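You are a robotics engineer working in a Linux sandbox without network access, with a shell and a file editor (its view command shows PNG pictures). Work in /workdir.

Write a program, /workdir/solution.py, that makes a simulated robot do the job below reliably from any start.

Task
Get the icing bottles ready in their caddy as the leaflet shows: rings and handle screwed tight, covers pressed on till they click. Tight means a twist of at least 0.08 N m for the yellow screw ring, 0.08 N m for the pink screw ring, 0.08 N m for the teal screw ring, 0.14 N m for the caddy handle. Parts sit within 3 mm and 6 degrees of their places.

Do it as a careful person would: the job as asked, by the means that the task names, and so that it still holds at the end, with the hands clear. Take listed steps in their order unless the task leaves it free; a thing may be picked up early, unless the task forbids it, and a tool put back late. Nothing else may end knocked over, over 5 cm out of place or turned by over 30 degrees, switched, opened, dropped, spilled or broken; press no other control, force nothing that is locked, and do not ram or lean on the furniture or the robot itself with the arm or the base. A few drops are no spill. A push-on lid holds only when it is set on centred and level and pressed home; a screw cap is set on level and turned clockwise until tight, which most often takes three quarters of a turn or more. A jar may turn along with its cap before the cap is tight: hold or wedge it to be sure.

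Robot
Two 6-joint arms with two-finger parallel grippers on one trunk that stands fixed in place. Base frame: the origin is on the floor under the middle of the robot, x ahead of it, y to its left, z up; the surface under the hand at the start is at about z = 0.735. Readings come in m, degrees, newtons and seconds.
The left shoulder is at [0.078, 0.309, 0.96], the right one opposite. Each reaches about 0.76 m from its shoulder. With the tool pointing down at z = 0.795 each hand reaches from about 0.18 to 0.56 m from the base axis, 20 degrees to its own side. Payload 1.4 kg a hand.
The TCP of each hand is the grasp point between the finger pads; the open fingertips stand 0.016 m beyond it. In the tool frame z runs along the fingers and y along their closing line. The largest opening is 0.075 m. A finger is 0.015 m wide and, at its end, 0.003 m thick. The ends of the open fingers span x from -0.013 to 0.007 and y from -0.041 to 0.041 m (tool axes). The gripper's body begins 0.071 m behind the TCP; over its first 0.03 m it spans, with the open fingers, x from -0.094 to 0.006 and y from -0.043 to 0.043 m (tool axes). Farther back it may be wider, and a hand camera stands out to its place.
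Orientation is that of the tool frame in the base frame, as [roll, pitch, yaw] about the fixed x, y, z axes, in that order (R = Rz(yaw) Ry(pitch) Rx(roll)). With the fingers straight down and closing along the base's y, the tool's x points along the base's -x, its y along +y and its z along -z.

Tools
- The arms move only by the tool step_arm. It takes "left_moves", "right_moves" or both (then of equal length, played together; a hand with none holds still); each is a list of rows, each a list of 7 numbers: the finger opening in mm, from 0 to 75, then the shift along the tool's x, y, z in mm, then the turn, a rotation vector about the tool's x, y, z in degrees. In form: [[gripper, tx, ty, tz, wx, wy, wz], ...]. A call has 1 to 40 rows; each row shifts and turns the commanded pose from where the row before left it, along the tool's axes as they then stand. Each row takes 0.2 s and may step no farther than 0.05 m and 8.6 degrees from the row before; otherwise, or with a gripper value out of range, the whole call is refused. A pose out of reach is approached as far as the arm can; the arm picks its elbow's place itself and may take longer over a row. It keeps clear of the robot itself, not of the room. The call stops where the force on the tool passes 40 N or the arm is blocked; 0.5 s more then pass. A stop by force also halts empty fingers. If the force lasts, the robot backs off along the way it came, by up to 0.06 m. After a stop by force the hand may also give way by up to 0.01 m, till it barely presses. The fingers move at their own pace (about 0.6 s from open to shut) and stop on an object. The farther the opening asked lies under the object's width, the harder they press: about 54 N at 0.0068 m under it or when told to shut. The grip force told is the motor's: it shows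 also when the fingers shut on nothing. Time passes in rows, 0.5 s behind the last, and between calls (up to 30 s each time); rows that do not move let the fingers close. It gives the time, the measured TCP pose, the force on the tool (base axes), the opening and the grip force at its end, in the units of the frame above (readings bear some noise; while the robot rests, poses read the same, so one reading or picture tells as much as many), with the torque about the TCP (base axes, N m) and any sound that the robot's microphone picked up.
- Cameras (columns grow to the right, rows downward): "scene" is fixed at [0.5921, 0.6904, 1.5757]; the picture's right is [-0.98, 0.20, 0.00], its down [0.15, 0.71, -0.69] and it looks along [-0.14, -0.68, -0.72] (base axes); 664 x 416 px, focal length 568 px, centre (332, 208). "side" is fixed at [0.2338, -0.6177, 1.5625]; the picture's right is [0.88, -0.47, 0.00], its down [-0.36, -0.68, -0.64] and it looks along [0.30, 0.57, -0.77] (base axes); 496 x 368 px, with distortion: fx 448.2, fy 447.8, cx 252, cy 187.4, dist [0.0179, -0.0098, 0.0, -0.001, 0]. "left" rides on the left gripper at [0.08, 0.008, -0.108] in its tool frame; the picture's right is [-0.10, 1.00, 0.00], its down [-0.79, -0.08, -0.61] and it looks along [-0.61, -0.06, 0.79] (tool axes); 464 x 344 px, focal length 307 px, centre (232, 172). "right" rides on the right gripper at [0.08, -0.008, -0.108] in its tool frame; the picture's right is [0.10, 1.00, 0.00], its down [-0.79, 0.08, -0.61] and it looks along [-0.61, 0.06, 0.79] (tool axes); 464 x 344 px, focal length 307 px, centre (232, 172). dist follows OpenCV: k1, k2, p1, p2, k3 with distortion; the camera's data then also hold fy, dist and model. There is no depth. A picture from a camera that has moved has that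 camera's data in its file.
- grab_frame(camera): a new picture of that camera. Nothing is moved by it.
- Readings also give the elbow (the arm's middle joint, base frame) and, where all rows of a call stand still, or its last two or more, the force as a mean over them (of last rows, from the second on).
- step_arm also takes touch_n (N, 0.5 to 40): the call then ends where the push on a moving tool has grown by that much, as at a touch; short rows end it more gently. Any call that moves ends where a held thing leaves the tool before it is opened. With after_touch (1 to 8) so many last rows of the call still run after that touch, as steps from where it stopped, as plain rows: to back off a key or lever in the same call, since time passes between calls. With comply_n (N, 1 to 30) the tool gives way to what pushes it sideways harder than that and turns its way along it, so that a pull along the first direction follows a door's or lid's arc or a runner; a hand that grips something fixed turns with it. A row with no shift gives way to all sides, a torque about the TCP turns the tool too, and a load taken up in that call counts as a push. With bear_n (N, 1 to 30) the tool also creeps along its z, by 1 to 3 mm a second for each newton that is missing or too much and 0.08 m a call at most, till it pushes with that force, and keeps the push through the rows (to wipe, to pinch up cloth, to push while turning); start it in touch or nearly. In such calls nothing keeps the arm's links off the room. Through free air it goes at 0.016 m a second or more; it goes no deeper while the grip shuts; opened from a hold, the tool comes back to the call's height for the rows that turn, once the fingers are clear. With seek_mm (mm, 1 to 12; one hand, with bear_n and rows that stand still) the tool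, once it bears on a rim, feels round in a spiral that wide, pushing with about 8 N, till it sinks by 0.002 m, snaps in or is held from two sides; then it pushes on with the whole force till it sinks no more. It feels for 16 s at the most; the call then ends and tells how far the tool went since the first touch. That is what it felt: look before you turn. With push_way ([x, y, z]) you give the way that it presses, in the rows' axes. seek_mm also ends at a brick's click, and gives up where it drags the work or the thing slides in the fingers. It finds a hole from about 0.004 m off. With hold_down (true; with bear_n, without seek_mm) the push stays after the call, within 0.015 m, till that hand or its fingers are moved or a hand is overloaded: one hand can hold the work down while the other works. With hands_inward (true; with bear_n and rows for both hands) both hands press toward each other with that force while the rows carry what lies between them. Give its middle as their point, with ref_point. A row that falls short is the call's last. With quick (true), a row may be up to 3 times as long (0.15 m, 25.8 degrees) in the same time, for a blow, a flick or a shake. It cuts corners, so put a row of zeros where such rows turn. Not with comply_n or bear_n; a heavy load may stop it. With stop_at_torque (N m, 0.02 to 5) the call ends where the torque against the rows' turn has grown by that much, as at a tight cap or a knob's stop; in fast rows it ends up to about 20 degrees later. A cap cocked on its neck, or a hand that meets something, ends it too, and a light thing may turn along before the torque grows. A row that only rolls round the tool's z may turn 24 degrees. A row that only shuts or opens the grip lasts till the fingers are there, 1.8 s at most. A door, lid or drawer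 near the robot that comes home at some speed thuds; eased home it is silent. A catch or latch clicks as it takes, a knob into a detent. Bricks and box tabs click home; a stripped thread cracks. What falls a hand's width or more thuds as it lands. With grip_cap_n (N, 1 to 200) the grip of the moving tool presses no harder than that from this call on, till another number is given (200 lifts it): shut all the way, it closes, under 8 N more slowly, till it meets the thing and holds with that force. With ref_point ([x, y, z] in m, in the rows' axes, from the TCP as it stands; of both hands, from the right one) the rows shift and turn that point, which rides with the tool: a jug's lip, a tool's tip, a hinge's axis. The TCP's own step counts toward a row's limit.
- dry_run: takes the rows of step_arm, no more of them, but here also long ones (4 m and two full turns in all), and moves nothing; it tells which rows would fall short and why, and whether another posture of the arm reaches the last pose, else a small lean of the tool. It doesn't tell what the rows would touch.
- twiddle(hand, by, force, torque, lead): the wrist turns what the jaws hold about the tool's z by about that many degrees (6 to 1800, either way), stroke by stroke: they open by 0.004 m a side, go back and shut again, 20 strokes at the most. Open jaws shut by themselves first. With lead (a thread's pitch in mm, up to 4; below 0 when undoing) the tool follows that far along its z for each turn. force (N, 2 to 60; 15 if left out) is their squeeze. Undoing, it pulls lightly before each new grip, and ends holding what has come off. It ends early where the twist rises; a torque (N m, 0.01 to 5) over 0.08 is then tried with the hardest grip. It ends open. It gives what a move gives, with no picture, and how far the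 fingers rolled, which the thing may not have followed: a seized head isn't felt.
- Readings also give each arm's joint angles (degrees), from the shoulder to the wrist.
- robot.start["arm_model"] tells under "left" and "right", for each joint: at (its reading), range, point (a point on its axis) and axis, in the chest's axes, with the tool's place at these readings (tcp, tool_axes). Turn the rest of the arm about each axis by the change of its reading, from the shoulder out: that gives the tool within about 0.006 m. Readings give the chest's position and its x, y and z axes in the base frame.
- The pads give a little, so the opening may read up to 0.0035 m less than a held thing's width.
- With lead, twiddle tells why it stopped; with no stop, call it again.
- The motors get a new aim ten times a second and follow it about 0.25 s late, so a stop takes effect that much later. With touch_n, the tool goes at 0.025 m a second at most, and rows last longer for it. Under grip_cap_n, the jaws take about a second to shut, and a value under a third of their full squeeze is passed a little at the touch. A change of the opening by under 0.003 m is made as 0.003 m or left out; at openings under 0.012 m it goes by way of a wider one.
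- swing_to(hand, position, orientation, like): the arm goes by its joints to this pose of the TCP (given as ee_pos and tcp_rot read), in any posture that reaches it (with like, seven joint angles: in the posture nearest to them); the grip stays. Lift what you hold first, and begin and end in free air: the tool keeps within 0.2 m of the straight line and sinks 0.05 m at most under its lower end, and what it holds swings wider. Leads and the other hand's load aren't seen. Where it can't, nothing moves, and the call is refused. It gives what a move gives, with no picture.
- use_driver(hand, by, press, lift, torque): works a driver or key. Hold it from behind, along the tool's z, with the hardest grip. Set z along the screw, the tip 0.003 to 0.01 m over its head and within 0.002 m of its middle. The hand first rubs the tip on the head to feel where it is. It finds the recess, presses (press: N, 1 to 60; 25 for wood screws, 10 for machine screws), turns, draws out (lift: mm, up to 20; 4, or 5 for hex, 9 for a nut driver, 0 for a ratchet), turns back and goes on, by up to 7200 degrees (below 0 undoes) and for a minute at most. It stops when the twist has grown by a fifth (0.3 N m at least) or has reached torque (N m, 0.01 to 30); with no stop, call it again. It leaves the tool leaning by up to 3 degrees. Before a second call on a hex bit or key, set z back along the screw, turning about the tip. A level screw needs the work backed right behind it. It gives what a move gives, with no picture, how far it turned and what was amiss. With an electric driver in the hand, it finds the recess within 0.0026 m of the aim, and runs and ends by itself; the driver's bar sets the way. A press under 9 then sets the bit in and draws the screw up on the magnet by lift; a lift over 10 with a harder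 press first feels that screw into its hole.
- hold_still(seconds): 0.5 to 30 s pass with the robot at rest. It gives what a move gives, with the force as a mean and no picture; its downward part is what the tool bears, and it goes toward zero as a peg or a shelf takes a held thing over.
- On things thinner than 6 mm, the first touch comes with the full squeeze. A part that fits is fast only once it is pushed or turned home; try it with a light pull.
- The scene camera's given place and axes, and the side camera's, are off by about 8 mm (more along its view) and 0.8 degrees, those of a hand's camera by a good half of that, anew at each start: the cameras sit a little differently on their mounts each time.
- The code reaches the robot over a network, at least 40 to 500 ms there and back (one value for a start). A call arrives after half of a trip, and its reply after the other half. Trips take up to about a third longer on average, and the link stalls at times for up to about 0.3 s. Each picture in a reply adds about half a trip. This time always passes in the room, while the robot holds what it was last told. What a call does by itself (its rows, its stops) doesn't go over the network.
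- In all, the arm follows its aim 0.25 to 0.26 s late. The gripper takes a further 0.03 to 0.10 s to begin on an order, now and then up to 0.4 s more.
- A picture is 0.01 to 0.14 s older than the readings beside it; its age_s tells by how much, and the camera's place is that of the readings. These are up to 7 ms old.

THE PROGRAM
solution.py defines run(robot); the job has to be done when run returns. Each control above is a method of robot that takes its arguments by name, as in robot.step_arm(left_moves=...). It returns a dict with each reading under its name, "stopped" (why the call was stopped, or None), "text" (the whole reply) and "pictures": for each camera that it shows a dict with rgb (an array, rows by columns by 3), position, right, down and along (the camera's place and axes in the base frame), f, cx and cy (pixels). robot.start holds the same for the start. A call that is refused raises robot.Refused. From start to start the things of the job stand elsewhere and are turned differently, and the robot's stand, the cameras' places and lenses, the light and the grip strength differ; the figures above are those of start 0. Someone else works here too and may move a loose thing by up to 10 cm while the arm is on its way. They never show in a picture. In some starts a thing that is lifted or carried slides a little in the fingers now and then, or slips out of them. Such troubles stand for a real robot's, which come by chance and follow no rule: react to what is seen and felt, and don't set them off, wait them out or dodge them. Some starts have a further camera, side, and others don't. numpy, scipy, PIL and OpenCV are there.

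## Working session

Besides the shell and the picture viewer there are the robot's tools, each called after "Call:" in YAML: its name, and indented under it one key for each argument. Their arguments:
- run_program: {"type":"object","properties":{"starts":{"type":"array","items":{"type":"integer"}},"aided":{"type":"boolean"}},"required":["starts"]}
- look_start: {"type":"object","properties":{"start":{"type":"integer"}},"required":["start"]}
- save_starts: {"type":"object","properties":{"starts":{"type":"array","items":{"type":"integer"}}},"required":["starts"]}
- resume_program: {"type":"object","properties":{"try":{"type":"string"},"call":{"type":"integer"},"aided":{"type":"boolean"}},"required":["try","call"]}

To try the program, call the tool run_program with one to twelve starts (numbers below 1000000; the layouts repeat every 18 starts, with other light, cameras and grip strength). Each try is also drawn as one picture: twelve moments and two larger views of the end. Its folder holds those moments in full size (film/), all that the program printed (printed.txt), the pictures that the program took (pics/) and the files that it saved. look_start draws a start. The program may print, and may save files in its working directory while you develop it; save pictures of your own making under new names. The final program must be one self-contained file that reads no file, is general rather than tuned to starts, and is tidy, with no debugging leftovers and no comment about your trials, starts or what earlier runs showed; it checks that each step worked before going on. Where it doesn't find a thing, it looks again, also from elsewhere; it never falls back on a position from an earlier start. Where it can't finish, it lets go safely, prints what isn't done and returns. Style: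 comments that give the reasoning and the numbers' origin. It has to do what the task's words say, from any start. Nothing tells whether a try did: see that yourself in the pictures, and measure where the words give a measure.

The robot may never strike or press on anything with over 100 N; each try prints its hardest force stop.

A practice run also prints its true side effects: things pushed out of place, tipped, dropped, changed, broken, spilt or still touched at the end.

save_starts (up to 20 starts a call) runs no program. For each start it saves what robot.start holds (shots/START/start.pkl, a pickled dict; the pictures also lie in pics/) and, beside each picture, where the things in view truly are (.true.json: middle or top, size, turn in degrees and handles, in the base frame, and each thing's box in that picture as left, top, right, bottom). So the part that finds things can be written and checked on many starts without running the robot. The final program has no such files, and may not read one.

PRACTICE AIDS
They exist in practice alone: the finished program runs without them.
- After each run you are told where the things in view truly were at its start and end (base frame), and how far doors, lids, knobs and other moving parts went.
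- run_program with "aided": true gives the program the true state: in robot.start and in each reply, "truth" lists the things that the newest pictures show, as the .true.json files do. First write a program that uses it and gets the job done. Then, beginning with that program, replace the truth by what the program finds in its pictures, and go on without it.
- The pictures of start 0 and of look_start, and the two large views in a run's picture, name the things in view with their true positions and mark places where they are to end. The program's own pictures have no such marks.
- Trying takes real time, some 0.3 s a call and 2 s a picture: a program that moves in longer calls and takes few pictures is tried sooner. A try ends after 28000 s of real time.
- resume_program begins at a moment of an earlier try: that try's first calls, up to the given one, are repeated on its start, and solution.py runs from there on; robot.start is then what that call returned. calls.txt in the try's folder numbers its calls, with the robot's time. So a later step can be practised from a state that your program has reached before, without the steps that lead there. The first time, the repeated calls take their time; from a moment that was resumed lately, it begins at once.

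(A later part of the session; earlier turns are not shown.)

```bash
cd /workdir; cat src/h_plan.py src/j_job.py
```

```text
# ---------------------------------------------------------------- choosing how to hold a part

# Grips across each kind: how far along its axis, the part's width there (mm) and the point of the pads.
GRIPS = {
    "bottle": [(62, 44, DEEP), (67, 44, TIP)],
    "nozzle": [(12.5, 18, SHALLOW), (8, 18.1, TIP)],
    "ring": [(11.5, 32.4, SHALLOW), (4.5, 32.4, SHALLOW), (8, 32.4, TIP)],
    "cover": [(11.5, 24.3, SHALLOW), (5, 24.3, TIP), (17, 23.3, TIP), (23, 20, BRINK)],
    "handle": [(149, 29.8, SHALLOW), (149, 29.8, TIP), (105, 11.9, SHALLOW), (105, 11.9, TIP), (45, 11.9, TIP)],
    "brush": [(56, 11.6, SHALLOW), (78, 11.4, SHALLOW), (58, 11.6, TIP)],
}
# The rests in which a part may be put down on its way, to be taken anew.
WAY_RESTS = {"bottle": (0,), "nozzle": (0,), "ring": (0, 2), "cover": (0, 1), "handle": (0,), "brush": (1,)}
# Each open finger stands this far off the part: twice what the arm may land off.
FINGER_GAP = 7 * MM
# Costs are about 1 for an easy pose and 4 for a tight one. Putting a part down on the way costs DETOUR more, and a grip
# that is tight in several ways at once is AWKWARD.
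DETOUR, AWKWARD = 2.5, 12


def about(part, angles):
    """Clockwise turns about the upright through a part's middle."""
    axis = shift(*part.middle)
    return axis @ turn(Z, -np.asarray(angles)) @ inv(axis)


def has_slid(arm):
    """Whether a small part has moved so far across its axis that the pads have it only by their edges."""
    slip = arm.load.parent.local[:3, 3] - PADS
    return arm.load.kind != "bottle" and norm(np.cross(slip, arm.in_hand[:3, Z])) > 5.5 * MM


class Holds:
    """Poses of the tool relative to a part, up to a turn about the part's axis, with the part's width between the pads."""

    def __init__(self, part, holder=None):
        holds = [(shift(0, 0, along * MM) @ leaning(0, lean), width * MM, pad)
                 for along, width, pad in GRIPS[part.kind] for lean in np.arange(-180, 180, 4) * DEG]
        if part.kind == "cover":
            # Held by its ends, a cover can be taken with the hand leaning across it.
            holds += [(shift(0, 0, part.length / 2) @ turn(X, math.pi / 2), part.length, pad) for pad in (TIP, BRINK)]
        holds = [(pose @ shift(*np.multiply(pad, -MM)), width, {TIP: 2, BRINK: 10}.get(pad, 0)) for pose, width, pad in holds]
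        holds = [(pose, width, cost) for pose, width, cost in holds
                 if gap_between(carried(pose, BODY_BALLS), part.balls) > 3 * MM
                 and gap_between(carried(pose, finger_balls(width)), part.balls[part.balls[:, 3] > 0.75 * width]) > 3 * MM]
        if holder:
            # A part that is held as planned but for a few millimetres can go where it was planned to.
            planned = inv(shift(*PADS) @ part.local)
            slip = step_of(inv(shift(*PADS)) @ part.parent.local)
            near = norm(slip[:3]) < 6 * MM and norm(slip[3:]) < 12 * DEG
            holds += [(planned, holder.width, 8 if near else 60), (inv(holder.in_hand), holder.width, 0)]
        self.poses, self.width, self.cost = (np.array(column) for column in zip(*holds))
        self.shaky = (np.arange(len(holds)) >= len(holds) - 2) * bool(holder and has_slid(holder))
        self.square = part.kind == "bottle"


def pose_costs(arm, tools, widths, posts, lift):
    """How awkward each tool pose is, with the fingers open round a part; infinite if it can't be had or lifted from."""
    q = arm.chain.ik(tools)
    cost, room = np.full(len(q), np.inf), arm.chain.joint_room(q)
    rows = room > 2 * DEG
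    room[rows] = np.minimum(room[rows], arm.chain.joint_room(arm.chain.ik(shift(0, 0, lift) @ tools[rows])) + DEG)
    for width in set(widths):
        rows = np.nonzero((room > 2 * DEG) & (widths == width))[0]
        bulk, fingers = arm_balls(arm.chain, q[rows]), carried(tools[rows], finger_balls(width + 2 * FINGER_GAP))
        above = (height(bulk) > 2 * MM) & (height(fingers) > 0.5 * MM)
        rows, bulk, fingers = rows[above], bulk[above], fingers[above]
        gap = np.min([gap_to_posts(np.concatenate([bulk, fingers], 1), posts), height(bulk) + 2 * MM,
                      gap_to_posts(bulk, STAND) - 15 * MM], 0)
        lean = np.arccos(np.clip(-tools[rows, Z, Z], -1, 1))
        # Costs rise near things and near the joints' limits, with the hand's lean, and as its closing line slopes.
        cost[rows] = (np.where(gap > 2.5 * MM, 5 / (1 + (gap / (6 * MM)) ** 2), np.inf)
                      + 3 / (1 + (room[rows] / (5 * DEG)) ** 2)
                      + (lean / (45 * DEG)) ** 2 + 8 * tools[rows, Z, Y] ** 2 + arm.aversion(q[rows]))
    return cost


class Grips:
    """Every way in which either arm can hold a part at each of some spots. local is the part's pose at a spot.

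    A thorough search goes in finer steps, and lets the closing line slope by up to 41 degrees instead of 21.
    """

    def __init__(self, room, holds, spots, local, posts, lift, allowed=True, thorough=False):
        step, slope = (2, 0.66) if thorough else (10, 0.36)
        tools = local @ turn(Z, np.arange(0, 360, 90 if holds.square else step) * DEG) @ holds.poses[:, None]
        from_above = (np.abs(tools[..., Z, Y]) < slope) & (tools[..., Z, Z] < 0.1)
        self.hold, spin = np.nonzero(from_above & np.reshape(allowed, (-1, 1)))
        self.spots, self.tools, self.holds = spots, tools[self.hold, spin], holds
        self.cost = self.costs_at(room, spots, self.tools, posts, lift)

    def costs_at(self, room, spots, tools, posts, lift):
        """The cost for each arm, spot and way, worked out a few thousand at a time to spare memory."""
        shape, widths = (len(spots), len(self.hold)), self.holds.width[self.hold]
        cost = np.zeros((2,) + shape)
        for first in range(0, cost[0].size, 4000):
            spot, way = np.divmod(np.arange(first, min(first + 4000, cost[0].size)), shape[1])
            cost[:, spot, way] = [pose_costs(arm, spots[spot] @ tools[way], widths[way], posts, lift) for arm in room.arms]
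        return cost + self.holds.cost[self.hold] / 2

    def by_hold(self):
        """The least cost for each arm, spot and hold."""
        return np.stack([self.cost[..., self.hold == k].min(-1, initial=np.inf) for k in range(len(self.holds.width))], -1)

    def best(self, arm, hold, spot_costs=0):
        """The cost and the tool pose of the best way for one arm and hold, counting a further cost for each spot."""
        cost = np.where(self.hold == hold, self.cost[arm] + np.reshape(spot_costs, (-1, 1)), np.inf)
        if not cost.size:
            return np.inf, None
        spot, way = np.unravel_index(cost.argmin(), cost.shape)
        return cost[spot, way], self.spots[spot] @ self.tools[way]


def free_spots(room, part, rest):
    """Spots in the open, within easy reach, for a part in one of its rests."""
    local, period = RESTS[part.kind][rest]
    cells = cells_in((0.27, -0.36), (0.63, 0.37), 0.03)
    gap = gap_to_posts(np.column_stack([cells, np.full(len(cells), 0.03)])[:, None], room.posts([part]))
    cells = cells[np.argsort(-gap + 0.02 * norm(cells[:, :2] - (0.42, 0)))[:140]]
    which, yaw = grid(np.arange(len(cells)), np.arange(0, max(period, 1), 15 if period < 360 else 20) * DEG)
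    grip = apply(local, UP * GRIPS[part.kind][0][0] * MM)
    spots = shift(*cells[which].T) @ turn(Z, yaw) @ shift(*-grip[:2])
    balls = carried(spots @ local, part.balls)
    on_map = np.clip((balls[..., :2] - WORK_AREA[0]) / CELL, 0, np.array(room.free_table.shape) - 1)
    i, j = np.moveaxis(on_map.astype(int), -1, 0)
    good = (room.free_table[i, j] > balls[..., 3] + 0.02).all(1) & (gap_to_posts(balls, room.posts([part])) > 0.02)
    # Of many spots a spread-out few will do.
    kept = np.unique(which[good])
    return spots[good & np.isin(which, kept[::math.ceil(len(kept) / 30) or 1])]


def way_stops(room, part, holds, posts):
    """For each rest that a part may be put down in, the grips at the free spots."""
    return {rest: Grips(room, holds, free_spots(room, part, rest), RESTS[part.kind][rest][0], posts, 0.015)
            for rest in WAY_RESTS[part.kind]}


def first_grips(room, part, holds, but=()):
    """The ways to take a part where it is, as if some others weren't there, and its pose once the pads have it."""
    # The hand should come straight down past a bottle's top, and has to draw the brush straight out of its stand.
    lift, posts = {"bottle": 0.055, "brush": 0.04}.get(part.kind, 0.015), room.posts([part, *but])
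    # If there is no other way, the hand comes in slanting, and a small part is taken askew: the pads turn it square.
    searches = [(False, lift, 0), (True, lift, 0), (True, 0.6 * lift, 0), (True, 0.3 * lift, 0)]
    for thorough, lift, skew in searches + [(True, 0.005, skew) for skew in (20, -20, 30, -30) if part.length < 0.04]:
        squared = about(part, skew * DEG) @ part.T
        grips = Grips(room, holds, np.eye(4)[None], squared, posts, lift, thorough=thorough)
        if grips.cost.min(initial=np.inf) < (AWKWARD if thorough else 3):
            break
    return grips, squared


class Plan:
    """The cheapest way from where a part is to its seat, if need be by way of the table; with no seat, into the open.

    For a part that lies free it gives the arm, the tool's pose and the width to grip; for a held part the tool's pose
    at which to let go, and whether that is at the seat (rest is None) or on the table.
    """

    def __init__(self, room, part, seat=None):
        holder = next((arm for arm in room.arms if arm.load is part), None)
        holds = Holds(part, holder)
        self.stack = seat.stack if seat and part.rest is None else []
        # For each arm and hold: the cost of getting it, and the least cost from there on.
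        start, onward = np.full((2, 2, len(holds.width)), np.inf)
        if holder:
            start[room.arms.index(holder), -2:] = 0
        else:
            here, squared = first_grips(room, part, holds, self.stack)
            start = here.by_hold()[:, 0]
        ends = []
        if seat:
            final = seat.grips(room, holds)
            ends, onward = [(final, 0, None)], final.by_hold()[:, 0]
        if (start + onward).min() > DETOUR + 2.5:
            # A part that is left for later must be within reach once the caddy is full, 0.14 m tall and 0.16 m across.
            full = [] if seat else [(*room.parts[0].middle[:2], *room.parts[0].middle[:2], 0.08, TABLE_Z + 0.14)]
            stops = way_stops(room, part, holds, room.posts([part]) + full)
            costs = {rest: stop.by_hold() for rest, stop in stops.items()}
            for _ in range(3):
                # It is best left in its usual rest, in which it can't roll off.
                values = {rest: (cost + (onward[:, None] if seat else 10 * rest)).min((0, 2)) + DETOUR
                          for rest, cost in costs.items()}
                for rest, cost in costs.items():
                    onward = np.minimum(onward, (cost + values[rest][:, None]).min(1, initial=np.inf))
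            ends += [(stops[rest], values[rest], rest) for rest in stops]
        self.cost = (start + onward).min()
        if np.isinf(self.cost):
            raise Trouble(f"no way was found to move the {part.name}")
        index, hold = np.unravel_index((start + onward).argmin(), start.shape)
        self.arm, self.width = room.arms[index], holds.width[hold]
        _, self.tool, self.rest = min(((*grips.best(index, hold, value), rest) for grips, value, rest in ends),
                                      key=lambda end: end[0])
        self.then = self.tool @ inv(holds.poses[hold])
        if not holder:
            self.tool = here.best(index, hold)[1]
            self.in_hand = inv(self.tool) @ squared


@contextmanager
def as_if_filled(seats):
    """Let plans see these seats' parts in their places for a while."""
    saved = [(seat.part, seat.part.parent, seat.part.local) for seat in seats]
    for seat in seats:
        seat.part.parent, seat.part.local = seat, np.eye(4)
    try:
        yield
    finally:
        for part, parent, local in saved:
            part.parent, part.local = parent, local


def in_the_way(room, seats):
    """The loose parts that can be taken now but hardly when their turn comes, and those that keep the hand from others."""
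    def cost(part, but=()):
        return first_grips(room, part, Holds(part), but)[0].cost.min(initial=np.inf)

    parts = [seat.part for seat in seats]
    loose = [part for part in parts if part.rest is not None and part.kind != "brush"]
    for part in loose:
        with as_if_filled(seats[:parts.index(part)]):
            later = cost(part)
        if later < AWKWARD:
            continue
        if cost(part) < later - 2 * DETOUR:
            yield part
        # The hand and its camera reach about 0.2 m from the fingertips.
        near = [other for other in loose if other is not part and norm(other.middle - part.middle) < 0.2]
        if cost(part, near) < later - 2 * DETOUR:
            yield from sorted(near, key=lambda other: (cost(part, [other]), norm(other.middle - part.middle)))


# For each kind, in mm over the foot of what bears it: where its foot comes to rest when it is set on, the top of what it
# has to be lowered past, and where the close fit begins.
LEVELS = {"bottle": (POCKET_FLOOR, CADDY_TOP, CADDY_TOP), "nozzle": (94, 102, 102), "ring": (92, 127.7, 95),
          "cover": (100.5, 127.7, 108), "handle": (35.4, 42, 42), "brush": (POCKET_FLOOR, CADDY_TOP, CADDY_TOP)}
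# The threads, as felt and seen: the turn from being set on to their end (deg), and how far that draws the part down (mm).
THREADS = {"ring": (1695, 8.6), "handle": (1440, 5.4)}
# About as far as a hand can turn in the grip that it carried the part in.
FIRST_STROKE = 50 * DEG
# The fits leave under 1 mm of play and have no chamfer, and the arm lands up to 3 mm off. So these parts go in tilted (deg),
# with the low edge of the foot (mm from the axis) set back (mm) from the wall that it will be slid against.
LEAD_IN = {"bottle": (9, 26.5, 4.5), "brush": (12, 5.5, 2.5), "nozzle": (10, 8.3, -2.2)}


class Seat(Frame):
    """Where a part belongs, on the caddy or on a bottle. It is lowered into it from depth above; the close fit begins at rim.

    stack is what stands beneath it. turned is how far the part has been screwed on, and pushed how much of that
    was against the thread's end. fast tells that it needs no more screwing or pressing.
    """

    def __init__(self, part, parent, at=(0, 0), stack=()):
        level, top, rim = np.multiply(LEVELS[part.kind], MM)
        super().__init__(shift(*np.multiply(at, MM), level), parent)
        self.part, self.depth, self.rim, self.stack = part, top - level, rim - level, list(stack)
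        self.thread, self.travel = np.multiply(THREADS.get(part.kind, (0, 0)), (DEG, MM))
        self.turned, self.pushed, self.fast = 0.0, 0.0, False

    @property
    def filled(self):
        return self.part.parent is self

    def leads(self, tools):
        """For tool poses relative to the seat: each way to tilt the part for its entry, and the slide that goes with it."""
        tilt, edge, back = LEAD_IN[self.part.kind]
        # A bottle leads with a corner. Round parts tilt about the closing line, round which they are also least surely known.
        square = self.part.kind == "bottle"
        angles = np.radians([45, 135, 225, 315] if square else [90, -90])
        ways = turn(Z, np.add.outer(angles, bearing(tools[..., :3, Y]) * (not square)))
        tilted = shift((edge - back) * MM) @ turn(Y, tilt * DEG) @ shift(-edge * MM)
        return ways @ tilted @ inv(ways), ways @ shift(back * MM) @ inv(ways)

    def grips(self, room, holds):
        """The fingers have to stay above the part's foot, and a hand near level can't be lined up by its wrist."""
        fingers = carried(holds.poses, finger_balls(0.02))
        upright = (-holds.poses[:, Z, Z] > (-0.1 if self.part.kind == "handle" else 0.4)) & (np.abs(holds.poses[:, Z, Y]) < 0.2)
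        allowed = upright & ((fingers[..., Z] - fingers[..., 3]).min(1) > 0.5 * MM)
        posts, lift = room.posts([self.part] + self.stack), self.depth + 0.01
        grips = Grips(room, holds, self.T[None], np.eye(4), posts, lift, allowed)
        if self.thread:
            # What is screwed on gets its first turn in the same grip, so that the thread has it when the fingers open.
            turned = grips.costs_at(room, self.T @ turn(Z, -FIRST_STROKE * np.array([0.5, 1])), grips.tools, posts, 0)
            grips.cost = np.maximum(grips.cost, turned.max(1, keepdims=True))
        if self.part.kind in LEAD_IN:
            rim = self.T[None] @ shift(0, 0, self.rim)
            tilted = [grips.costs_at(room, rim, lead @ grips.tools, posts, 0.015) for lead in self.leads(grips.tools)[0]]
            grips.cost = np.maximum(grips.cost, np.min(tilted, 0))
        grips.cost += 12 * holds.shaky[grips.hold]
        return grips


def seats_in_order(parts):
    """The leaflet's steps: bottles, nozzles, rings, covers, handle, brush. Nozzles and covers fit any bottle."""
    kinds = {kind: [part for part in parts if part.kind == kind] for kind in RESTS}
    caddy, bottles = kinds["caddy"][0], {part.colour: part for part in kinds["bottle"]}
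    # The far bottle is served first, while nothing yet stands on those before it.
    colours = sorted(bottles, key=lambda colour: -apply(caddy.T, np.r_[POCKETS[colour], 0] * MM)[X])
    seats = [Seat(bottles[colour], caddy, POCKETS[colour]) for colour in colours]
    stacks = [[bottles[colour]] for colour in colours]
    for layer in (kinds["nozzle"], sorted(kinds["ring"], key=lambda ring: colours.index(ring.colour)), kinds["cover"]):
        for part, stack in zip(layer, stacks):
            seats.append(Seat(part, stack[0], stack=stack))
            stack.append(part)
    return seats + [Seat(kinds["handle"][0], caddy), Seat(kinds["brush"][0], caddy, BRUSH_HOLE)]


# ---------------------------------------------------------------- the job

def inspect(room, seat, arm=None):
    """Check from two sides, in doubt from more, that a part sits in its seat. One that doesn't is noted as loose."""
    part = seat.part
    arm = arm or min(room.arms, key=lambda arm: norm(arm.T[:3, 3] - part.middle))
    meant, play = shift(*part.local[:2, 3], -seat.travel) if seat.thread and seat.fast else part.local, part.sigma
    points = apply(part.T, UP * part.length * np.array([[0.5], [0.7], [0.9]]))
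    # Rings and covers hide much of what tells them from the things beneath, and one that came fast is surely there.
    least = BORNE_OUT if part.kind in ("bottle", "nozzle", "brush") else 0 if seat.fast else REFUTED
    for count in (1, 2):
        views = lookouts(room, arm, seat, points, arm.q[None], count)
        part.local = meant
        part.expect(3, (4, 4, 4 * (part.kind == "bottle")))
        try:
            support, seen = look_at_seat(room, arm, seat, views), part.T
        finally:
            off = step_of(inv(meant) @ part.local)
            part.local, part.prior, part.sigma = meant, meant, play
        say('  final', off / U6, '%.2f' % support, tstr(arm.robot, part, True))
        # These limits are the task's 3 mm and 6 degrees plus the fit's own error; a part that is in can't be off by so much.
        if support >= least and off[Z] < 4 * MM and norm(off[:2]) < 4 * MM and norm(off[3:]) < 9 * DEG:
            return
        arm.partner.bad_goals.append(views[0])
    if support < least or not seat.thread and part.kind != "cover":
        part.attach(Frame(seen), np.eye(4), 1, (2, 2, 0))
        raise Lost(part) if support < least else Trouble(f"the {part.name} sits askew")
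    if seat.thread and seat.turned < seat.thread - 200 * DEG and seat.fast:
        seat.pushed, seat.fast = 0.0, False
        raise Trouble(f"the {part.name} stopped short of its thread's end")


def mount(room, seat):
    """Put one part into its seat and make it fast, going on from however far that has got."""
    part, arm = seat.part, None
    if not seat.filled:
        plan = fetch(room, seat)
        arm = plan.arm
        insert(room, seat, plan)
        if seat.thread:
            room.make_way(arm, arm.joints_for(about(part, np.linspace(0, FIRST_STROKE, 4)) @ arm.T))
            stroke(arm, seat, FIRST_STROKE)
        elif not seat.fast:
            # The carrying grip may lean, and then slides under the harder presses.
            press_home(arm, seat, PRESSES[:2])
        open_fingers(arm)
        withdraw(arm, [part] + seat.stack)
    if not seat.fast:
        if seat.thread:
            arm = screw(room, seat)
        else:
            arm = regrip(room, seat)[0]
            press_home(arm, seat, PRESSES)
            open_fingers(arm)
        withdraw(arm, [part] + seat.stack)
    if not seat.fast:
        raise Trouble(f"the {part.name} did not click")
    inspect(room, seat, arm)


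def check_hands(room):
    """Feel whether each hand still has its part, and open one that is shut on something else. Returns the parts dropped."""
    dropped = []
    for arm in room.arms:
        if arm.load:
            arm.set_fingers(0)
            if arm.width < arm.load_width - 5 * MM:
                part, arm.load = arm.load, None
                dropped.append(part.lay(shift(*part.middle[:2], TABLE_Z), 0))
        if not arm.load and arm.opening == 0 and arm.width > 3 * MM:
            open_fingers(arm)
    return dropped


def recover(room, trouble):
    """After a trouble: shun the postures that it came in, and find what has gone missing."""
    for arm in room.arms:
        if arm.goal is not None:
            arm.bad_goals.append(arm.goal)
        arm.goal = None
    lost = check_hands(room)
    if isinstance(trouble, Lost) and trouble.part not in lost:
        lost.append(trouble.part)
    for part in lost:
        if isinstance(part.parent, Seat):
            inspect(room, part.parent)
        else:
            find_again(room, part)


def persist(room, seats):
    """Mount the first of the parts that are still to go, trying anew after each trouble."""
    trouble = None
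    for arm in room.arms:
        arm.goal, arm.bad_goals = None, []
    for _ in range(10):
        try:
            if trouble:
                recover(room, trouble)
            make_room(room, seats)
            return mount(room, seats[0])
        except Trouble as new_trouble:
            trouble = new_trouble
            say('TROUBLE', trouble, [a.reply['stopped'] for a in room.arms], tstr(room.arms[0].robot, seats[0].part, True))
    raise trouble


def stand_down(room):
    """Set down what is still held, and take both hands clear of the work."""
    for arm in room.arms:
        for _ in range(3):
            try:
                check_hands(room)
                if arm.load:
                    put_down(room, arm, Plan(room, arm.load))
                room.travel(arm, room.home(arm))
                break
            except Trouble as trouble:
                print(f"While taking the {arm.hand} hand away: {trouble}.")


def run(robot):
    room, seats = Room(robot), None
    try:
        missing = survey(room)
        if missing:
            raise Trouble("not found: " + ", ".join(missing))
        seats = seats_in_order(room.parts)
        while seats:
            say_step(room, seats)
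            persist(room, seats)
            seats.pop(0)
        print("Done: every part is in its place, screwed tight or clicked on.")
    except Exception as error:
        # Whatever ended the job, the hands still have to let go and get clear.
        say(_tb.format_exc())
        print(f"Not done: {', '.join(seat.part.name for seat in seats) if seats else 'any of the job'}; {error}.")
    stand_down(room)
```

```bash
cd /workdir; cat src/i_work.py
```

```text
# ---------------------------------------------------------------- looking at the work

class Lost(Trouble):
    """A part isn't where it was believed to be."""

    def __init__(self, part):
        super().__init__(f"the {part.name} is not where it was")
        self.part = part


# An outline that is in its right place is mostly borne out by 0.25 to 0.7; on the bare table by under 0.1.
BORNE_OUT, REFUTED = 0.17, 0.09


def examine(room, pictures, parts, reaches=(12, 8, 5, 3, 2)):
    """Fit parts to pictures. Returns for each how well its outline is borne out, 0 to 1; 0.2 if it is out of sight."""
    pairs = [(pic, part) for part in parts for pic in pictures]
    support = fit(pairs, room.bodies, reaches)
    say_fit(room, pairs, support)
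    points = np.reshape([(s.sum(), len(s)) for s in support], (len(parts), -1, 2)).sum(1)
    return dict(zip(parts, (points[:, 0] + 2) / (points[:, 1] + 10)))


def loosen(arm):
    """Let fits slide and swivel the held part between the pads, from where it is now."""
    arm.load.parent.expect((2.5, 0.3, 2.5), (0.7, 2.5, 0.7))


def find_in_hand(room, arm, pictures, setting=()):
    """Find how the held part sits between the pads, after fitting the hand and the parts of the setting round it.

    It may have slid by more than the edges on it are apart, so its fit is started from several poses.
    """
    part, grip, bodies = arm.load, arm.load.parent, room.bodies
    if arm.width < arm.load_width - 5 * MM:
        raise Lost(part)
    if setting:
        arm.tool.sigma[:3] = 1.5 * MM
        fit([(pic, body) for body in (arm.tool, *setting) for pic in pictures], bodies, (12, 8, 5, 3, 2))
    lever = norm(apply(part.local, part.balls[:, :3])).max() + 0.02
    across, along, swivel = np.eye(6)[[0, 2, 4]] * np.array([[MM], [MM], [MM / lever]])
    steps = [k * way for way in (across, along, swivel) for k in (-8, -4, 4, 8)] + [0 * swivel, -12 * swivel, 12 * swivel]
    for scale in (1, 2.5):
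        start, tries = grip.local, []
        with held_fast(pic.frame.parent for pic in pictures):
            for step in steps:
                grip.local = start @ nudge(scale * step)
                support = np.concatenate(fit([(pic, part) for pic in pictures], bodies, (8, 5, 3, 2)))
                # Chance edges bear an outline out by about 0.12. Slips are rare, but of any size.
                tries.append(((support - 0.12).sum() - 2 * np.log1p((grip.offset() / grip.sigma) ** 2 / 4).sum(), grip.local))
        grip.local = max(tries, key=lambda entry: entry[0])[1]
        if (np.abs(grip.offset()) > 1.5 * grip.sigma).any():
            loosen(arm)
        support = examine(room, pictures, [part, arm.tool, *setting], (3, 2))
        if support[part] > BORNE_OUT:
            break
    say('  in hand', step_of(inv(shift(*PADS)) @ grip.local) / U6, 'width %.1f' % (arm.width / MM), '%.2f' % support[part])
    return support


def clear_route(room, arm, q):
    """The legs of a way to a posture that keeps clear of the other arm, or None."""
    if np.abs(q - arm.q).max() < 2 * DEG:
        return []
    try:
        return room.route(arm, q, shy=True)
    except Trouble:
        return None


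def lookouts(room, arm, seat, points, postures, count):
    """One or two postures in which the other hand's camera sees both sides of a part, at some points on its axis.

    They keep clear of the arm in the given postures, and look across the line of sight of its camera and of each other.
    """
    other, target = arm.partner, points.mean(0)
    other.opening = FULL_OPENING
    q, eyes = room.views(other, target, 120, np.arange(0.18, 0.56, 0.03))
    moves = 0.4 * np.abs(q - other.q).max(1) + 0.7
    seen = apply(inv(other.T @ other.camera.local), target)
    if other.width > 0.07 and (np.abs(seen[:2] * 307 - np.array([0, -45]) * seen[Z]) < 45 * seen[Z]).all():
        q, eyes, moves = np.vstack([q, other.q]), np.vstack([eyes, apply(other.T, other.camera.local[:3, 3])]), np.r_[moves, 0]
    distance, way = norm(eyes - target), unit(eyes - target)
    sides = points[:, None, None] + np.array([-1, 1])[:, None, None] * unit(np.cross(way, UP)) * seat.part.spans[0, 2]
    hiders = [part for part in room.parts[1:] if part not in [seat.part] + seat.stack] + [arm.tool]
    shown = unhidden(np.broadcast_to(eyes, sides.shape).reshape(-1, 3), sides.reshape(-1, 3), hiders, 2 * MM)
    shown = shown.reshape(-1, len(q))
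    line = np.concatenate([target + way[:, None] * np.arange(0.035, 0.2, 0.012)[:, None], np.zeros((len(q), 14, 1))], 2)
    behind_arm = ramp(-gap_between(line, arm_balls(arm.chain, arm.q)), -0.015, 0.005)
    # The hand's own camera doesn't see the handle's foot, so there its direction doesn't matter.
    own = unit(apply(arm.T, arm.camera.local[:3, 3]) - target) * (seat.part.kind != "handle")
    # The best views are near, across the other camera's, about 25 degrees over level, unhidden and soon reached.
    cost = (distance / 0.1 + 3 * (way @ own) ** 2 + 6 * (way[:, Z] - 0.4) ** 2 + 6 * (1 - shown.mean(0)) + 4 * behind_arm
            + moves + other.aversion(q))
    busy, sectors, best = bulk_of(arm, postures).reshape(-1, 4), np.round(bearing(way) / (10 * DEG)), []
    for sector in np.unique(sectors):
        rows = np.nonzero(sectors == sector)[0]
        rows = rows[np.argsort(cost[rows])][:60]
        best += islice((k for k in rows if gap_between(busy, bulk_of(other, q[k])) > ARM_GAP + 6 * MM), 1)
    choices = [(count * cost[k] + 12 * (count - 1), [k]) for k in best]
    if count > 1:
        choices += [(cost[i] + cost[k] + 0.6 / (math.sin(bearing(way[i]) - bearing(way[k])) ** 2 + 0.01), [i, k])
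                    for i, k in combinations(best, 2)]
    barred = set()
    for _, chosen in sorted(choices):
        if barred.isdisjoint(chosen):
            barred.update(k for k in chosen if clear_route(room, other, q[k]) is None)
        if barred.isdisjoint(chosen):
            for k in chosen: say('  watch d %.2f angle %.0f az %.0f elev %.0f shown %.2f arm %.1f cost %.1f' % (distance[k], np.arccos(way[k] @ own) / DEG, bearing(way[k]) / DEG, np.arcsin(way[k, Z]) / DEG, shown[:, k].mean(), behind_arm[k], cost[k]))
            return q[chosen]
    raise Trouble("the other hand found no place to watch from")


def look_at_seat(room, arm, seat, views):
    """Fit a part that is at or over its seat, and what bears the seat, to pictures from both hands. Returns its support."""
    other, caddy, pictures = arm.partner, room.parts[0], []
    for q in in_order(other, views):
        legs = clear_route(room, other, q)
        if legs:
            room.follow(other, legs)
        if legs is not None:
            pictures.append(other.snap())
    pictures.append(arm.snap())
    caddy.parent.expect((1, 1, 0.2), (0, 0, 0.6))
    setting = [caddy] + seat.stack
    support = find_in_hand(room, arm, pictures, setting) if arm.load else examine(room, pictures, [seat.part] + setting)
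    if support[caddy] < REFUTED:
        raise Lost(caddy)
    return support[seat.part]


def borne_by(part, base):
    """Whether a part is the base or sits on it, directly or by way of others."""
    return part is base or isinstance(part, Frame) and borne_by(part.parent, base)


def find_again(room, part):
    """Look for a part near where it last was, then all over the table, in any way that it may rest."""
    last = part.middle
    riders = [other for other in room.parts if borne_by(other, part)]
    others = [other for other in room.parts if other not in riders and all(other is not arm.load for arm in room.arms)]
    # Until it is found it may stand anywhere within the 10 cm by which things get moved.
    room.doubts = [(*last[:2], *last[:2], 0.1 + part.width / 2, top_of(riders))]
    pictures = []
    for low, high, count in ((last - 0.13, last + 0.13, 4), (last - 0.16, last + 0.16, 4), (*SEARCH_AREA, 14)):
        pictures += look_over(room, cells_in(low, high, 0.03), count, [pic.eye for pic in pictures])
        with held_fast(pic.frame.parent for pic in pictures):
            found = candidates(pictures, part.kind, part.colour, others, range(len(RESTS[part.kind])))
        say('  find', part.name, [('%.2f' % s, p.rest, p.middle / MM) for s, p in found[:3]], tstr(room.arms[0].robot, part))
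        # What the map has as a fixture isn't it, and a find far off has to be a clear one.
        found = [(score - 0.15 * ramp(norm(find.middle - last), 0.15, 0.3), find) for score, find in found
                 if part.kind == "brush" or gap_to_posts(np.r_[find.middle[:2], TABLE_Z, 0][None], room.fixtures) > 0]
        score, find = max(found, key=lambda entry: entry[0], default=(0, None))
        if score > ENOUGH[part.kind]:
            room.doubts, part.fresh, spot = [], True, find.parent.local
            if part.kind == "caddy":
                # With bottles in it the caddy looks much the same after a third of a turn.
                angle = bearing((inv(part.parent.local) @ spot)[:3, X])
                spot = spot @ turn(Z, wrap(angle, 120 * DEG) - angle)
            return part.lay(spot, find.rest)
    raise Trouble(f"the {part.name} was not found again")


# ---------------------------------------------------------------- taking and leaving parts

# The grip (N) for carrying and for setting in. Small round parts creep out of a hard grip, so it is kept light until they
# have to be steered against something. The handle is carried by its end, which takes the hardest.
SQUEEZE = {"bottle": (30, 30), "nozzle": (12, 20), "ring": (12, 25), "cover": (12, 25), "handle": (50, 50), "brush": (12, 25)}


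def above(arm, T, distance):
    """The postures from a tool pose straight up."""
    return raised(arm.chain, arm.chain.ik(T), T[Z, 3] + distance)


def rise(arm, distance):
    """Lift the hand straight up."""
    path = raised(arm.chain, arm.q, arm.T[Z, 3] + distance)
    return len(path) > 1 and arm.drive(paced(arm.chain, path, 0.5))


def top_of(parts):
    return max(post[5] for part in parts for post in part.posts)


def reach_for(room, arm, part, tool, width, stack=()):
    """Bring the open fingers round a part from above, correcting the aim by pictures. Returns the aim in the part's frame."""
    hold = inv(part.T) @ tool
    arm.opening = min(width + 2 * FINGER_GAP, FULL_OPENING)
    clear = top_of([part, *stack]) - TABLE_Z - height(carried(tool, finger_balls(arm.opening)))
    path = above(arm, tool, clear + 0.018)
    room.make_way(arm, path)
    room.travel(arm, path[-1])
    part.shade()
    # The aim is put right while the fingertips are still over the part, and once more when they are beside it.
    for look, level in enumerate((max(clear + 3 * MM, 8 * MM), 8 * MM, None)):
        if part.rest is not None:
            part.parent.expect((2, 2, 0.3), part.parent.sigma[3:] / DEG)
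        support = examine(room, [arm.snap()], [part, *stack], (6, 4, 2) if look else (12, 8, 5, 3, 2))[part]
        # What was found only just now, or sits in the caddy, gets the benefit of the doubt.
        if support < (REFUTED if look or part.rest is None or part.fresh else BORNE_OUT):
            raise Lost(part)
        if level and not arm.go(shift(0, 0, level) @ part.T @ hold, 0.4, learn=True) and arm.stopped:
            raise Trouble(f"the hand was stopped on its way to the {part.name}: {arm.reply['stopped']}")
    part.fresh = False
    # The shoulder now and then sticks or jumps by some millimetres; what it did wrong is allowed for the next time.
    for slack in np.array([3.2, 3.8, 4.5]) * MM:
        arm.line_up(part.T @ hold, PADS, 1.2 * MM)
        arm.drop(shift(0, 0, -MM) @ part.T @ hold, PADS, learn=True)
        miss = apply(part.T @ hold, PADS) - apply(arm.T, PADS)
        say('  at', miss / MM, arm.force)
        if norm(miss[:2]) < slack + MM and abs(miss[Z]) < (8 * MM if part.kind == "bottle" else slack):
            return hold
    raise Trouble(f"the fingers did not get round the {part.name}")


def grip(arm, width, squeeze):
    """Shut the fingers, and tell whether they met something of this width. The pads give by up to 3.5 mm."""
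    arm.set_fingers(0, grip_cap_n=squeeze)
    if squeeze > 24 or abs(arm.width - width + MM) > 2 * MM: say('  grip width %.1f of %.1f force %.1f' % (arm.width / MM, width / MM, arm.reply[arm.hand + '_grip_force']))
    return abs(arm.width - width + MM) < 3.5 * MM


def pick_up(room, part, plan):
    """Take a part as planned, lift it, and see how it sits between the pads."""
    arm = plan.arm
    say('pick', part.name, arm.hand, 'lean %.0f cost %.1f rest %s' % (np.arccos(-plan.tool[Z, Z]) / DEG, plan.cost, plan.rest))
    hold = reach_for(room, arm, part, plan.tool, plan.width, plan.stack)
    if not grip(arm, plan.width, SQUEEZE[part.kind][0]):
        raise Lost(part)
    # The pads centre the part and square it up; it keeps only its offset in their plane.
    pads = shift(*PADS)
    offset = step_of(inv(arm.T @ pads) @ part.T @ hold @ pads) * (1, 0, 1, 0, 1, 0)
    part.attach(Frame(pads @ nudge(offset), arm.tool), inv(pads) @ plan.in_hand)
    arm.load, arm.load_width = part, arm.width
    loosen(arm)
    rise(arm, 0.05)
    find_in_hand(room, arm, [arm.snap()])


def open_fingers(arm):
    arm.set_fingers(min(FULL_OPENING, arm.width + 2 * FINGER_GAP))


def withdraw(arm, parts):
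    """Lift the open fingers clear of the parts."""
    rise(arm, top_of(parts) - arm.T[Z, 3] + 0.035)


def put_down(room, arm, plan):
    """Set the held part on the table as planned, let go, and check that it has stayed there."""
    part = arm.load
    room.travel(arm, above(arm, plan.tool, 0.018)[-1])
    find_in_hand(room, arm, [arm.snap()])
    goal = plan.then @ inv(arm.in_hand)
    arm.go([shift(0, 0, 6 * MM) @ goal, shift(0, 0, -3 * MM) @ goal], 0.15)
    say('  put down', step_of(part.T @ inv(plan.then))[3:] / DEG, (part.T - plan.then)[:3, 3] / MM, arm.force)
    lies = RESTS[part.kind][plan.rest][0][X, Z] > 0.5
    part.lay(shift(*part.T[:2, 3], TABLE_Z) @ turn(Z, bearing(part.T[:3, Z if lies else X])), plan.rest)
    arm.load = None
    open_fingers(arm)
    withdraw(arm, [part])
    if examine(room, [arm.snap()], [part])[part] < REFUTED:
        raise Lost(part)


def next_aside(room, seats):
    """The part to move into the open next, with its plan, or None. Two moves of a part are all that can help."""
    for arm in room.arms:
        if arm.load:
            return None if arm.load is seats[0].part else (arm.load, Plan(room, arm.load))
    for part in in_the_way(room, seats):
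        if room.moved.count(part) < 2:
            with suppress(Trouble):
                return part, Plan(room, part)
    return None


def make_room(room, seats):
    """Move into the open whatever is in the way. A part that is held out of its turn goes there too."""
    for part, plan in iter(lambda: next_aside(room, seats), None):
        say('  aside', part.name, part.middle / MM, plan.then[:3, 3] / MM)
        if plan.arm.load:
            room.moved.append(part)
            put_down(room, plan.arm, plan)
        else:
            pick_up(room, part, plan)


def fetch(room, seat):
    """Take a part, by way of the table if need be, until it is held in a way that suits its seat."""
    for _ in range(10):
        plan = Plan(room, seat.part, seat)
        if not plan.arm.load:
            pick_up(room, seat.part, plan)
        elif plan.rest is None:
            return plan
        else:
            put_down(room, plan.arm, plan)
    raise Trouble(f"the {seat.part.name} could not be turned into a fitting grip")


# ---------------------------------------------------------------- setting a part into its seat

# Where to aim (mm, ahead and to the left of the hand) on each try, in case the pictures are off in the same way each time.
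AIMS = [(0, 0), (0, 0), (-1.5, 0), (1.5, 0), (0, 1.5), (0, -1.5)]


def lead_in(room, arm, seat, planned, heading):
    """The tilted pose relative to the upright one, and the slide toward the wall, in the direction that suits the arm."""
    if seat.part.kind not in LEAD_IN:
        return np.eye(4), np.eye(4)
    leads, slides = seat.leads(planned)
    widths, posts = np.full(len(leads), arm.width), room.posts([seat.part] + seat.stack)
    as_held, as_planned = (pose_costs(arm, seat.T @ shift(0, 0, seat.rim) @ leads @ hold, widths, posts, 0.015)
                           for hold in (inv(arm.in_hand), planned))
    # On meeting something a leaning hand gives way forward, which helps a slide that goes forward too.
    forward = (turn(Z, -heading) @ slides)[:, X, 3] * (seat.part.kind != "bottle")
    best = (np.minimum(as_held, as_planned + 10) - 300 * forward).argmin()
    say('  lead', best, as_held, as_planned)
    return leads[best], slides[best]


def hover(room, arm, seat, entry, views):
    """Set the held part just above the entry pose, as seen from several sides."""
    for last in (False, False, False, True):
        look_at_seat(room, arm, seat, views)
        off = step_of(inv(entry.T) @ arm.load.T)
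        say('  over', off / U6)
        if last or norm(off[:2]) < 3 * MM and 3 * MM < off[Z] < 12 * MM and norm(off[3:]) < 1.5 * DEG:
            return
        arm.go(shift(0, 0, 7 * MM) @ entry.T @ inv(arm.in_hand), 0.3, learn=True)


def enter(room, arm, seat, aim, lead, slide, views):
    """Lower the part from where it hovers. Returns whether it got past the rim and down."""
    part, from_part = arm.load, inv(arm.in_hand)

    def tool(level, pose=np.eye(4)):
        return seat.T @ aim @ shift(0, 0, level) @ pose @ from_part

    if seat.depth > seat.rim:
        # The nozzle's cone leads the way.
        arm.go(tool(seat.rim + 6 * MM), 0.15, learn=True)
    elif part.kind != "bottle":
        foot = arm.in_hand[:3, 3]
        arm.line_up(tool(seat.rim - MM, lead), foot, 0.5 * MM)
        arm.drop(tool(seat.rim - 3 * MM, lead), foot)
        say('  dropped', step_of(inv(seat.T @ shift(0, 0, seat.rim) @ lead) @ part.T) / U6, arm.force, tstr(arm.robot, part, True))
    if part.kind in LEAD_IN:
        if part.kind == "bottle":
            arm.go([tool(seat.rim + 2 * MM, lead), tool(seat.rim - 4 * MM, lead)], 0.1)
        arm.go([tool(seat.rim - 5 * MM, slide @ slide @ lead), tool(max(seat.rim - 11 * MM, -MM), slide)], 0.15)
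        say('  slid', step_of(inv(seat.T) @ part.T) / U6, arm.force, tstr(arm.robot, part, True))
        if (part.T - seat.T)[Z, 3] > seat.rim - 1.5 * MM:
            return False
    arm.go(tool(-2 * MM), 0.1)
    arm.press(3)
    say('  entered', step_of(inv(seat.T) @ part.T) / U6, arm.force, tstr(arm.robot, part, True))
    loosen(arm)
    look_at_seat(room, arm, seat, views)
    off = step_of(inv(seat.T) @ part.T)
    say('  seen', off / U6)
    # A part that has missed stands on the rim, or on the tip of the nozzle, far higher than these limits.
    return off[Z] < {"ring": 6 * MM, "cover": 6 * MM}.get(part.kind, seat.rim * 0.55) and norm(off[:2]) < 7 * MM


def insert(room, seat, plan):
    """Carry the held part to its seat and set it in. The fingers stay shut."""
    arm, part = plan.arm, seat.part
    seat.local = seat.local @ turn(Z, bearing((inv(seat.T) @ plan.then)[:3, X]))
    planned, meant = inv(seat.T) @ plan.tool, seat.T
    heading = bearing(planned[:3, Y]) - math.pi / 2
    lead, slide = lead_in(room, arm, seat, planned, heading)
    entry = Frame(shift(0, 0, seat.depth) @ lead, seat)
    path = np.vstack([above(arm, plan.tool, seat.depth + 0.06)[::2], above(arm, entry.T @ inv(arm.in_hand), 0.018)])
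    room.make_way(arm, path)
    room.travel(arm, path[-1])
    arm.set_fingers(0, grip_cap_n=SQUEEZE[part.kind][1])
    # What has to show is the part's foot and what it goes on. For what the nozzle's cone guides, one view mostly does.
    points = np.vstack([apply(seat.T, UP * seat.depth), apply(part.T, UP * np.array([[2], [8], [16]]) * MM)])
    for attempt, (ahead, left) in enumerate(np.multiply(AIMS, MM)):
        views = lookouts(room, arm, seat, points, path, 1 if seat.depth > seat.rim and not attempt else 2)
        hover(room, arm, seat, entry, views)
        if enter(room, arm, seat, turn(Z, heading) @ shift(ahead, left) @ turn(Z, -heading), lead, slide, views):
            part.attach(seat, np.eye(4), 0.6, (0.7, 0.7, 1.5 * (part.kind == "bottle")))
            arm.load, seat.turned, seat.pushed, seat.fast = None, 0.0, 0.0, not seat.thread and part.kind != "cover"
            return
        say('  NO ENTRY')
        arm.partner.bad_goals += list(views)
        rise(arm, (entry.T - part.T)[Z, 3] + 0.008)
        loosen(arm)
        # If the caddy gives way, the hand is pushing on something, and another grip is needed.
        if has_slid(arm) or norm((seat.T - meant)[:2, 3]) > 6 * MM:
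            break
    raise Trouble(f"the {part.name} did not go in")


# ---------------------------------------------------------------- screwing and pressing

# With this squeeze (N) the pads slip at about 0.3 N m: over twice what is asked, and under the 0.4 N m that turns the caddy.
TWIST_SQUEEZE = {"ring": 15, "handle": 22}
# A running thread reads as up to 0.12 N m, one at its end as 0.2 to 0.4, or as less while the pads creep.
RUNNING, TIGHT = 0.125, 0.16
# A thread goes from running to the pads' slip within about 30 degrees, so two such bits take it all the way.
BIT = 20 * DEG
# A cover clicks at 20 to 25 N.
PRESSES = (22, 26, 30, 34)


def regrip(room, seat):
    """Put open fingers round a part in its seat, where the hand can turn it farthest with ease. Returns arm, hold and angle."""
    part = seat.part
    along, width, pad = GRIPS[part.kind][0]
    headings, options = np.arange(180, -180, -5) * DEG, []
    posts, grip_point = room.posts([part] + seat.stack), apply(part.T, UP * along * MM)
    for arm in room.arms:
        for lean in np.arange(0, 61, 5) * DEG:
            tools = shift(*grip_point) @ leaning(headings, lean) @ shift(*np.multiply(pad, -MM))
            cost = pose_costs(arm, tools, np.full(len(tools), width * MM), posts, 0.02)
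            for steps in (6, 10, 14, 18, 24, 30) if seat.thread else (1,):
                worst = np.lib.stride_tricks.sliding_window_view(cost, steps + 1).max(1)
                options.append((worst.min() + 30 / steps, arm, tools[worst.argmin()], steps * 5 * DEG))
    cost, arm, tool, angle = min(options, key=lambda option: option[0])
    say('  regrip', arm.hand, 'lean %.0f angle %.0f cost %.1f' % (np.arccos(-tool[Z, Z]) / DEG, angle / DEG, cost))
    if np.isinf(cost):
        raise Trouble(f"no way was found to grip the {part.name} in its place")
    room.make_way(arm, arm.chain.ik(about(part, np.linspace(0, angle, 8)) @ tool))
    return arm, reach_for(room, arm, part, tool, width * MM, seat.stack), angle


def stroke(arm, seat, angle):
    """Turn the gripped part by an angle, or until it is tight. Near the thread's end it goes in short bits.

    It counts as tight once the hand has gone on for two such bits against a hard twist. Pads that slip creep off
    the part, so the stroke ends when they begin to.
    """
    part, start, done, creeping = seat.part, arm.T, 0.0, False
    while done < angle - DEG and not seat.fast and not creeping:
        bit = min(angle - done, BIT if seat.pushed else max(BIT, seat.thread - 2 * BIT - seat.turned))
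        turns = about(part, np.linspace(done, done + bit, 2 + int(bit / (5 * DEG)))[1:])
        goals = shift(0, 0, (arm.T - start)[Z, 3]) @ turns @ start
        if not arm.go(goals, 0.8, bear=2):
            raise Trouble(f"turning the {part.name} was stopped: {arm.reply['stopped']}")
        done, seat.turned = done + bit, seat.turned + bit
        part.local = part.prior = shift(*part.local[:2, 3], -seat.travel * min(1, seat.turned / seat.thread))
        # The twist shows in the wrist's torque, and in how far the soft wrist trails: 0.15 N m a degree.
        trail = step_of(arm.T @ inv(goals[-1]))[5]
        twist = (arm.reply[arm.hand + "_wrist_torque"][Z] + 0.15 * trail / DEG) / 2
        say('   turn %.0f trail %.1f M %.2f twist %.2f' % (seat.turned / DEG, trail / DEG, arm.reply[arm.hand + "_wrist_torque"][Z], twist), (goals[-1] - arm.T)[:3, 3] / MM, tstr(arm.robot, part, True), tstr(arm.robot, seat.parent, True)[-17:], arm.reply.get('heard') or '')
        creeping = (seat.pushed or twist > RUNNING) and norm((goals[-1] - arm.T)[:2, 3]) > 2.7 * MM
        seat.pushed = seat.pushed + min(bit, BIT) if twist > TIGHT or creeping else seat.pushed * (twist > RUNNING)
        seat.fast = seat.pushed > 1.7 * BIT
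    arm.drive([arm.q])
    return done


def screw(room, seat):
    """Turn a part stroke by stroke, gripping it anew each time, until it is tight. Returns the arm that did it."""
    part = seat.part
    arm, hold, angle = regrip(room, seat)
    give_up = max(seat.turned, seat.thread) + 400 * DEG
    while not seat.fast:
        if seat.turned > give_up or not grip(arm, GRIPS[part.kind][0][1] * MM, TWIST_SQUEEZE[part.kind]):
            raise Trouble(f"the {part.name} did not come tight")
        done = stroke(arm, seat, angle)
        open_fingers(arm)
        if not seat.fast:
            arm.go(about(part, np.linspace(done, 0, 16)[1:]) @ part.T @ hold, 1.0, learn=True)
    return arm


def press_home(arm, seat, forces):
    """Press the gripped cover down, harder each time, until it clicks. That is done by friction, so with the hardest grip."""
    if not grip(arm, GRIPS["cover"][0][1] * MM, 50):
        return
    start = arm.T
    for force in forces:
        arm.press(force)
        say('   press', force, (arm.T - start)[:3, 3] / MM, step_of(arm.T @ inv(start))[3:] / DEG, tstr(arm.robot, seat.part, True), arm.reply.get('heard'), arm.reply['stopped'])
        seat.fast = any(word in str(arm.reply.get("heard")) for word in ("snap", "click"))
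        if seat.fast or arm.stopped:
            break
        arm.go(shift(0, 0, (arm.T - start)[Z, 3]) @ start, 0.1)
```

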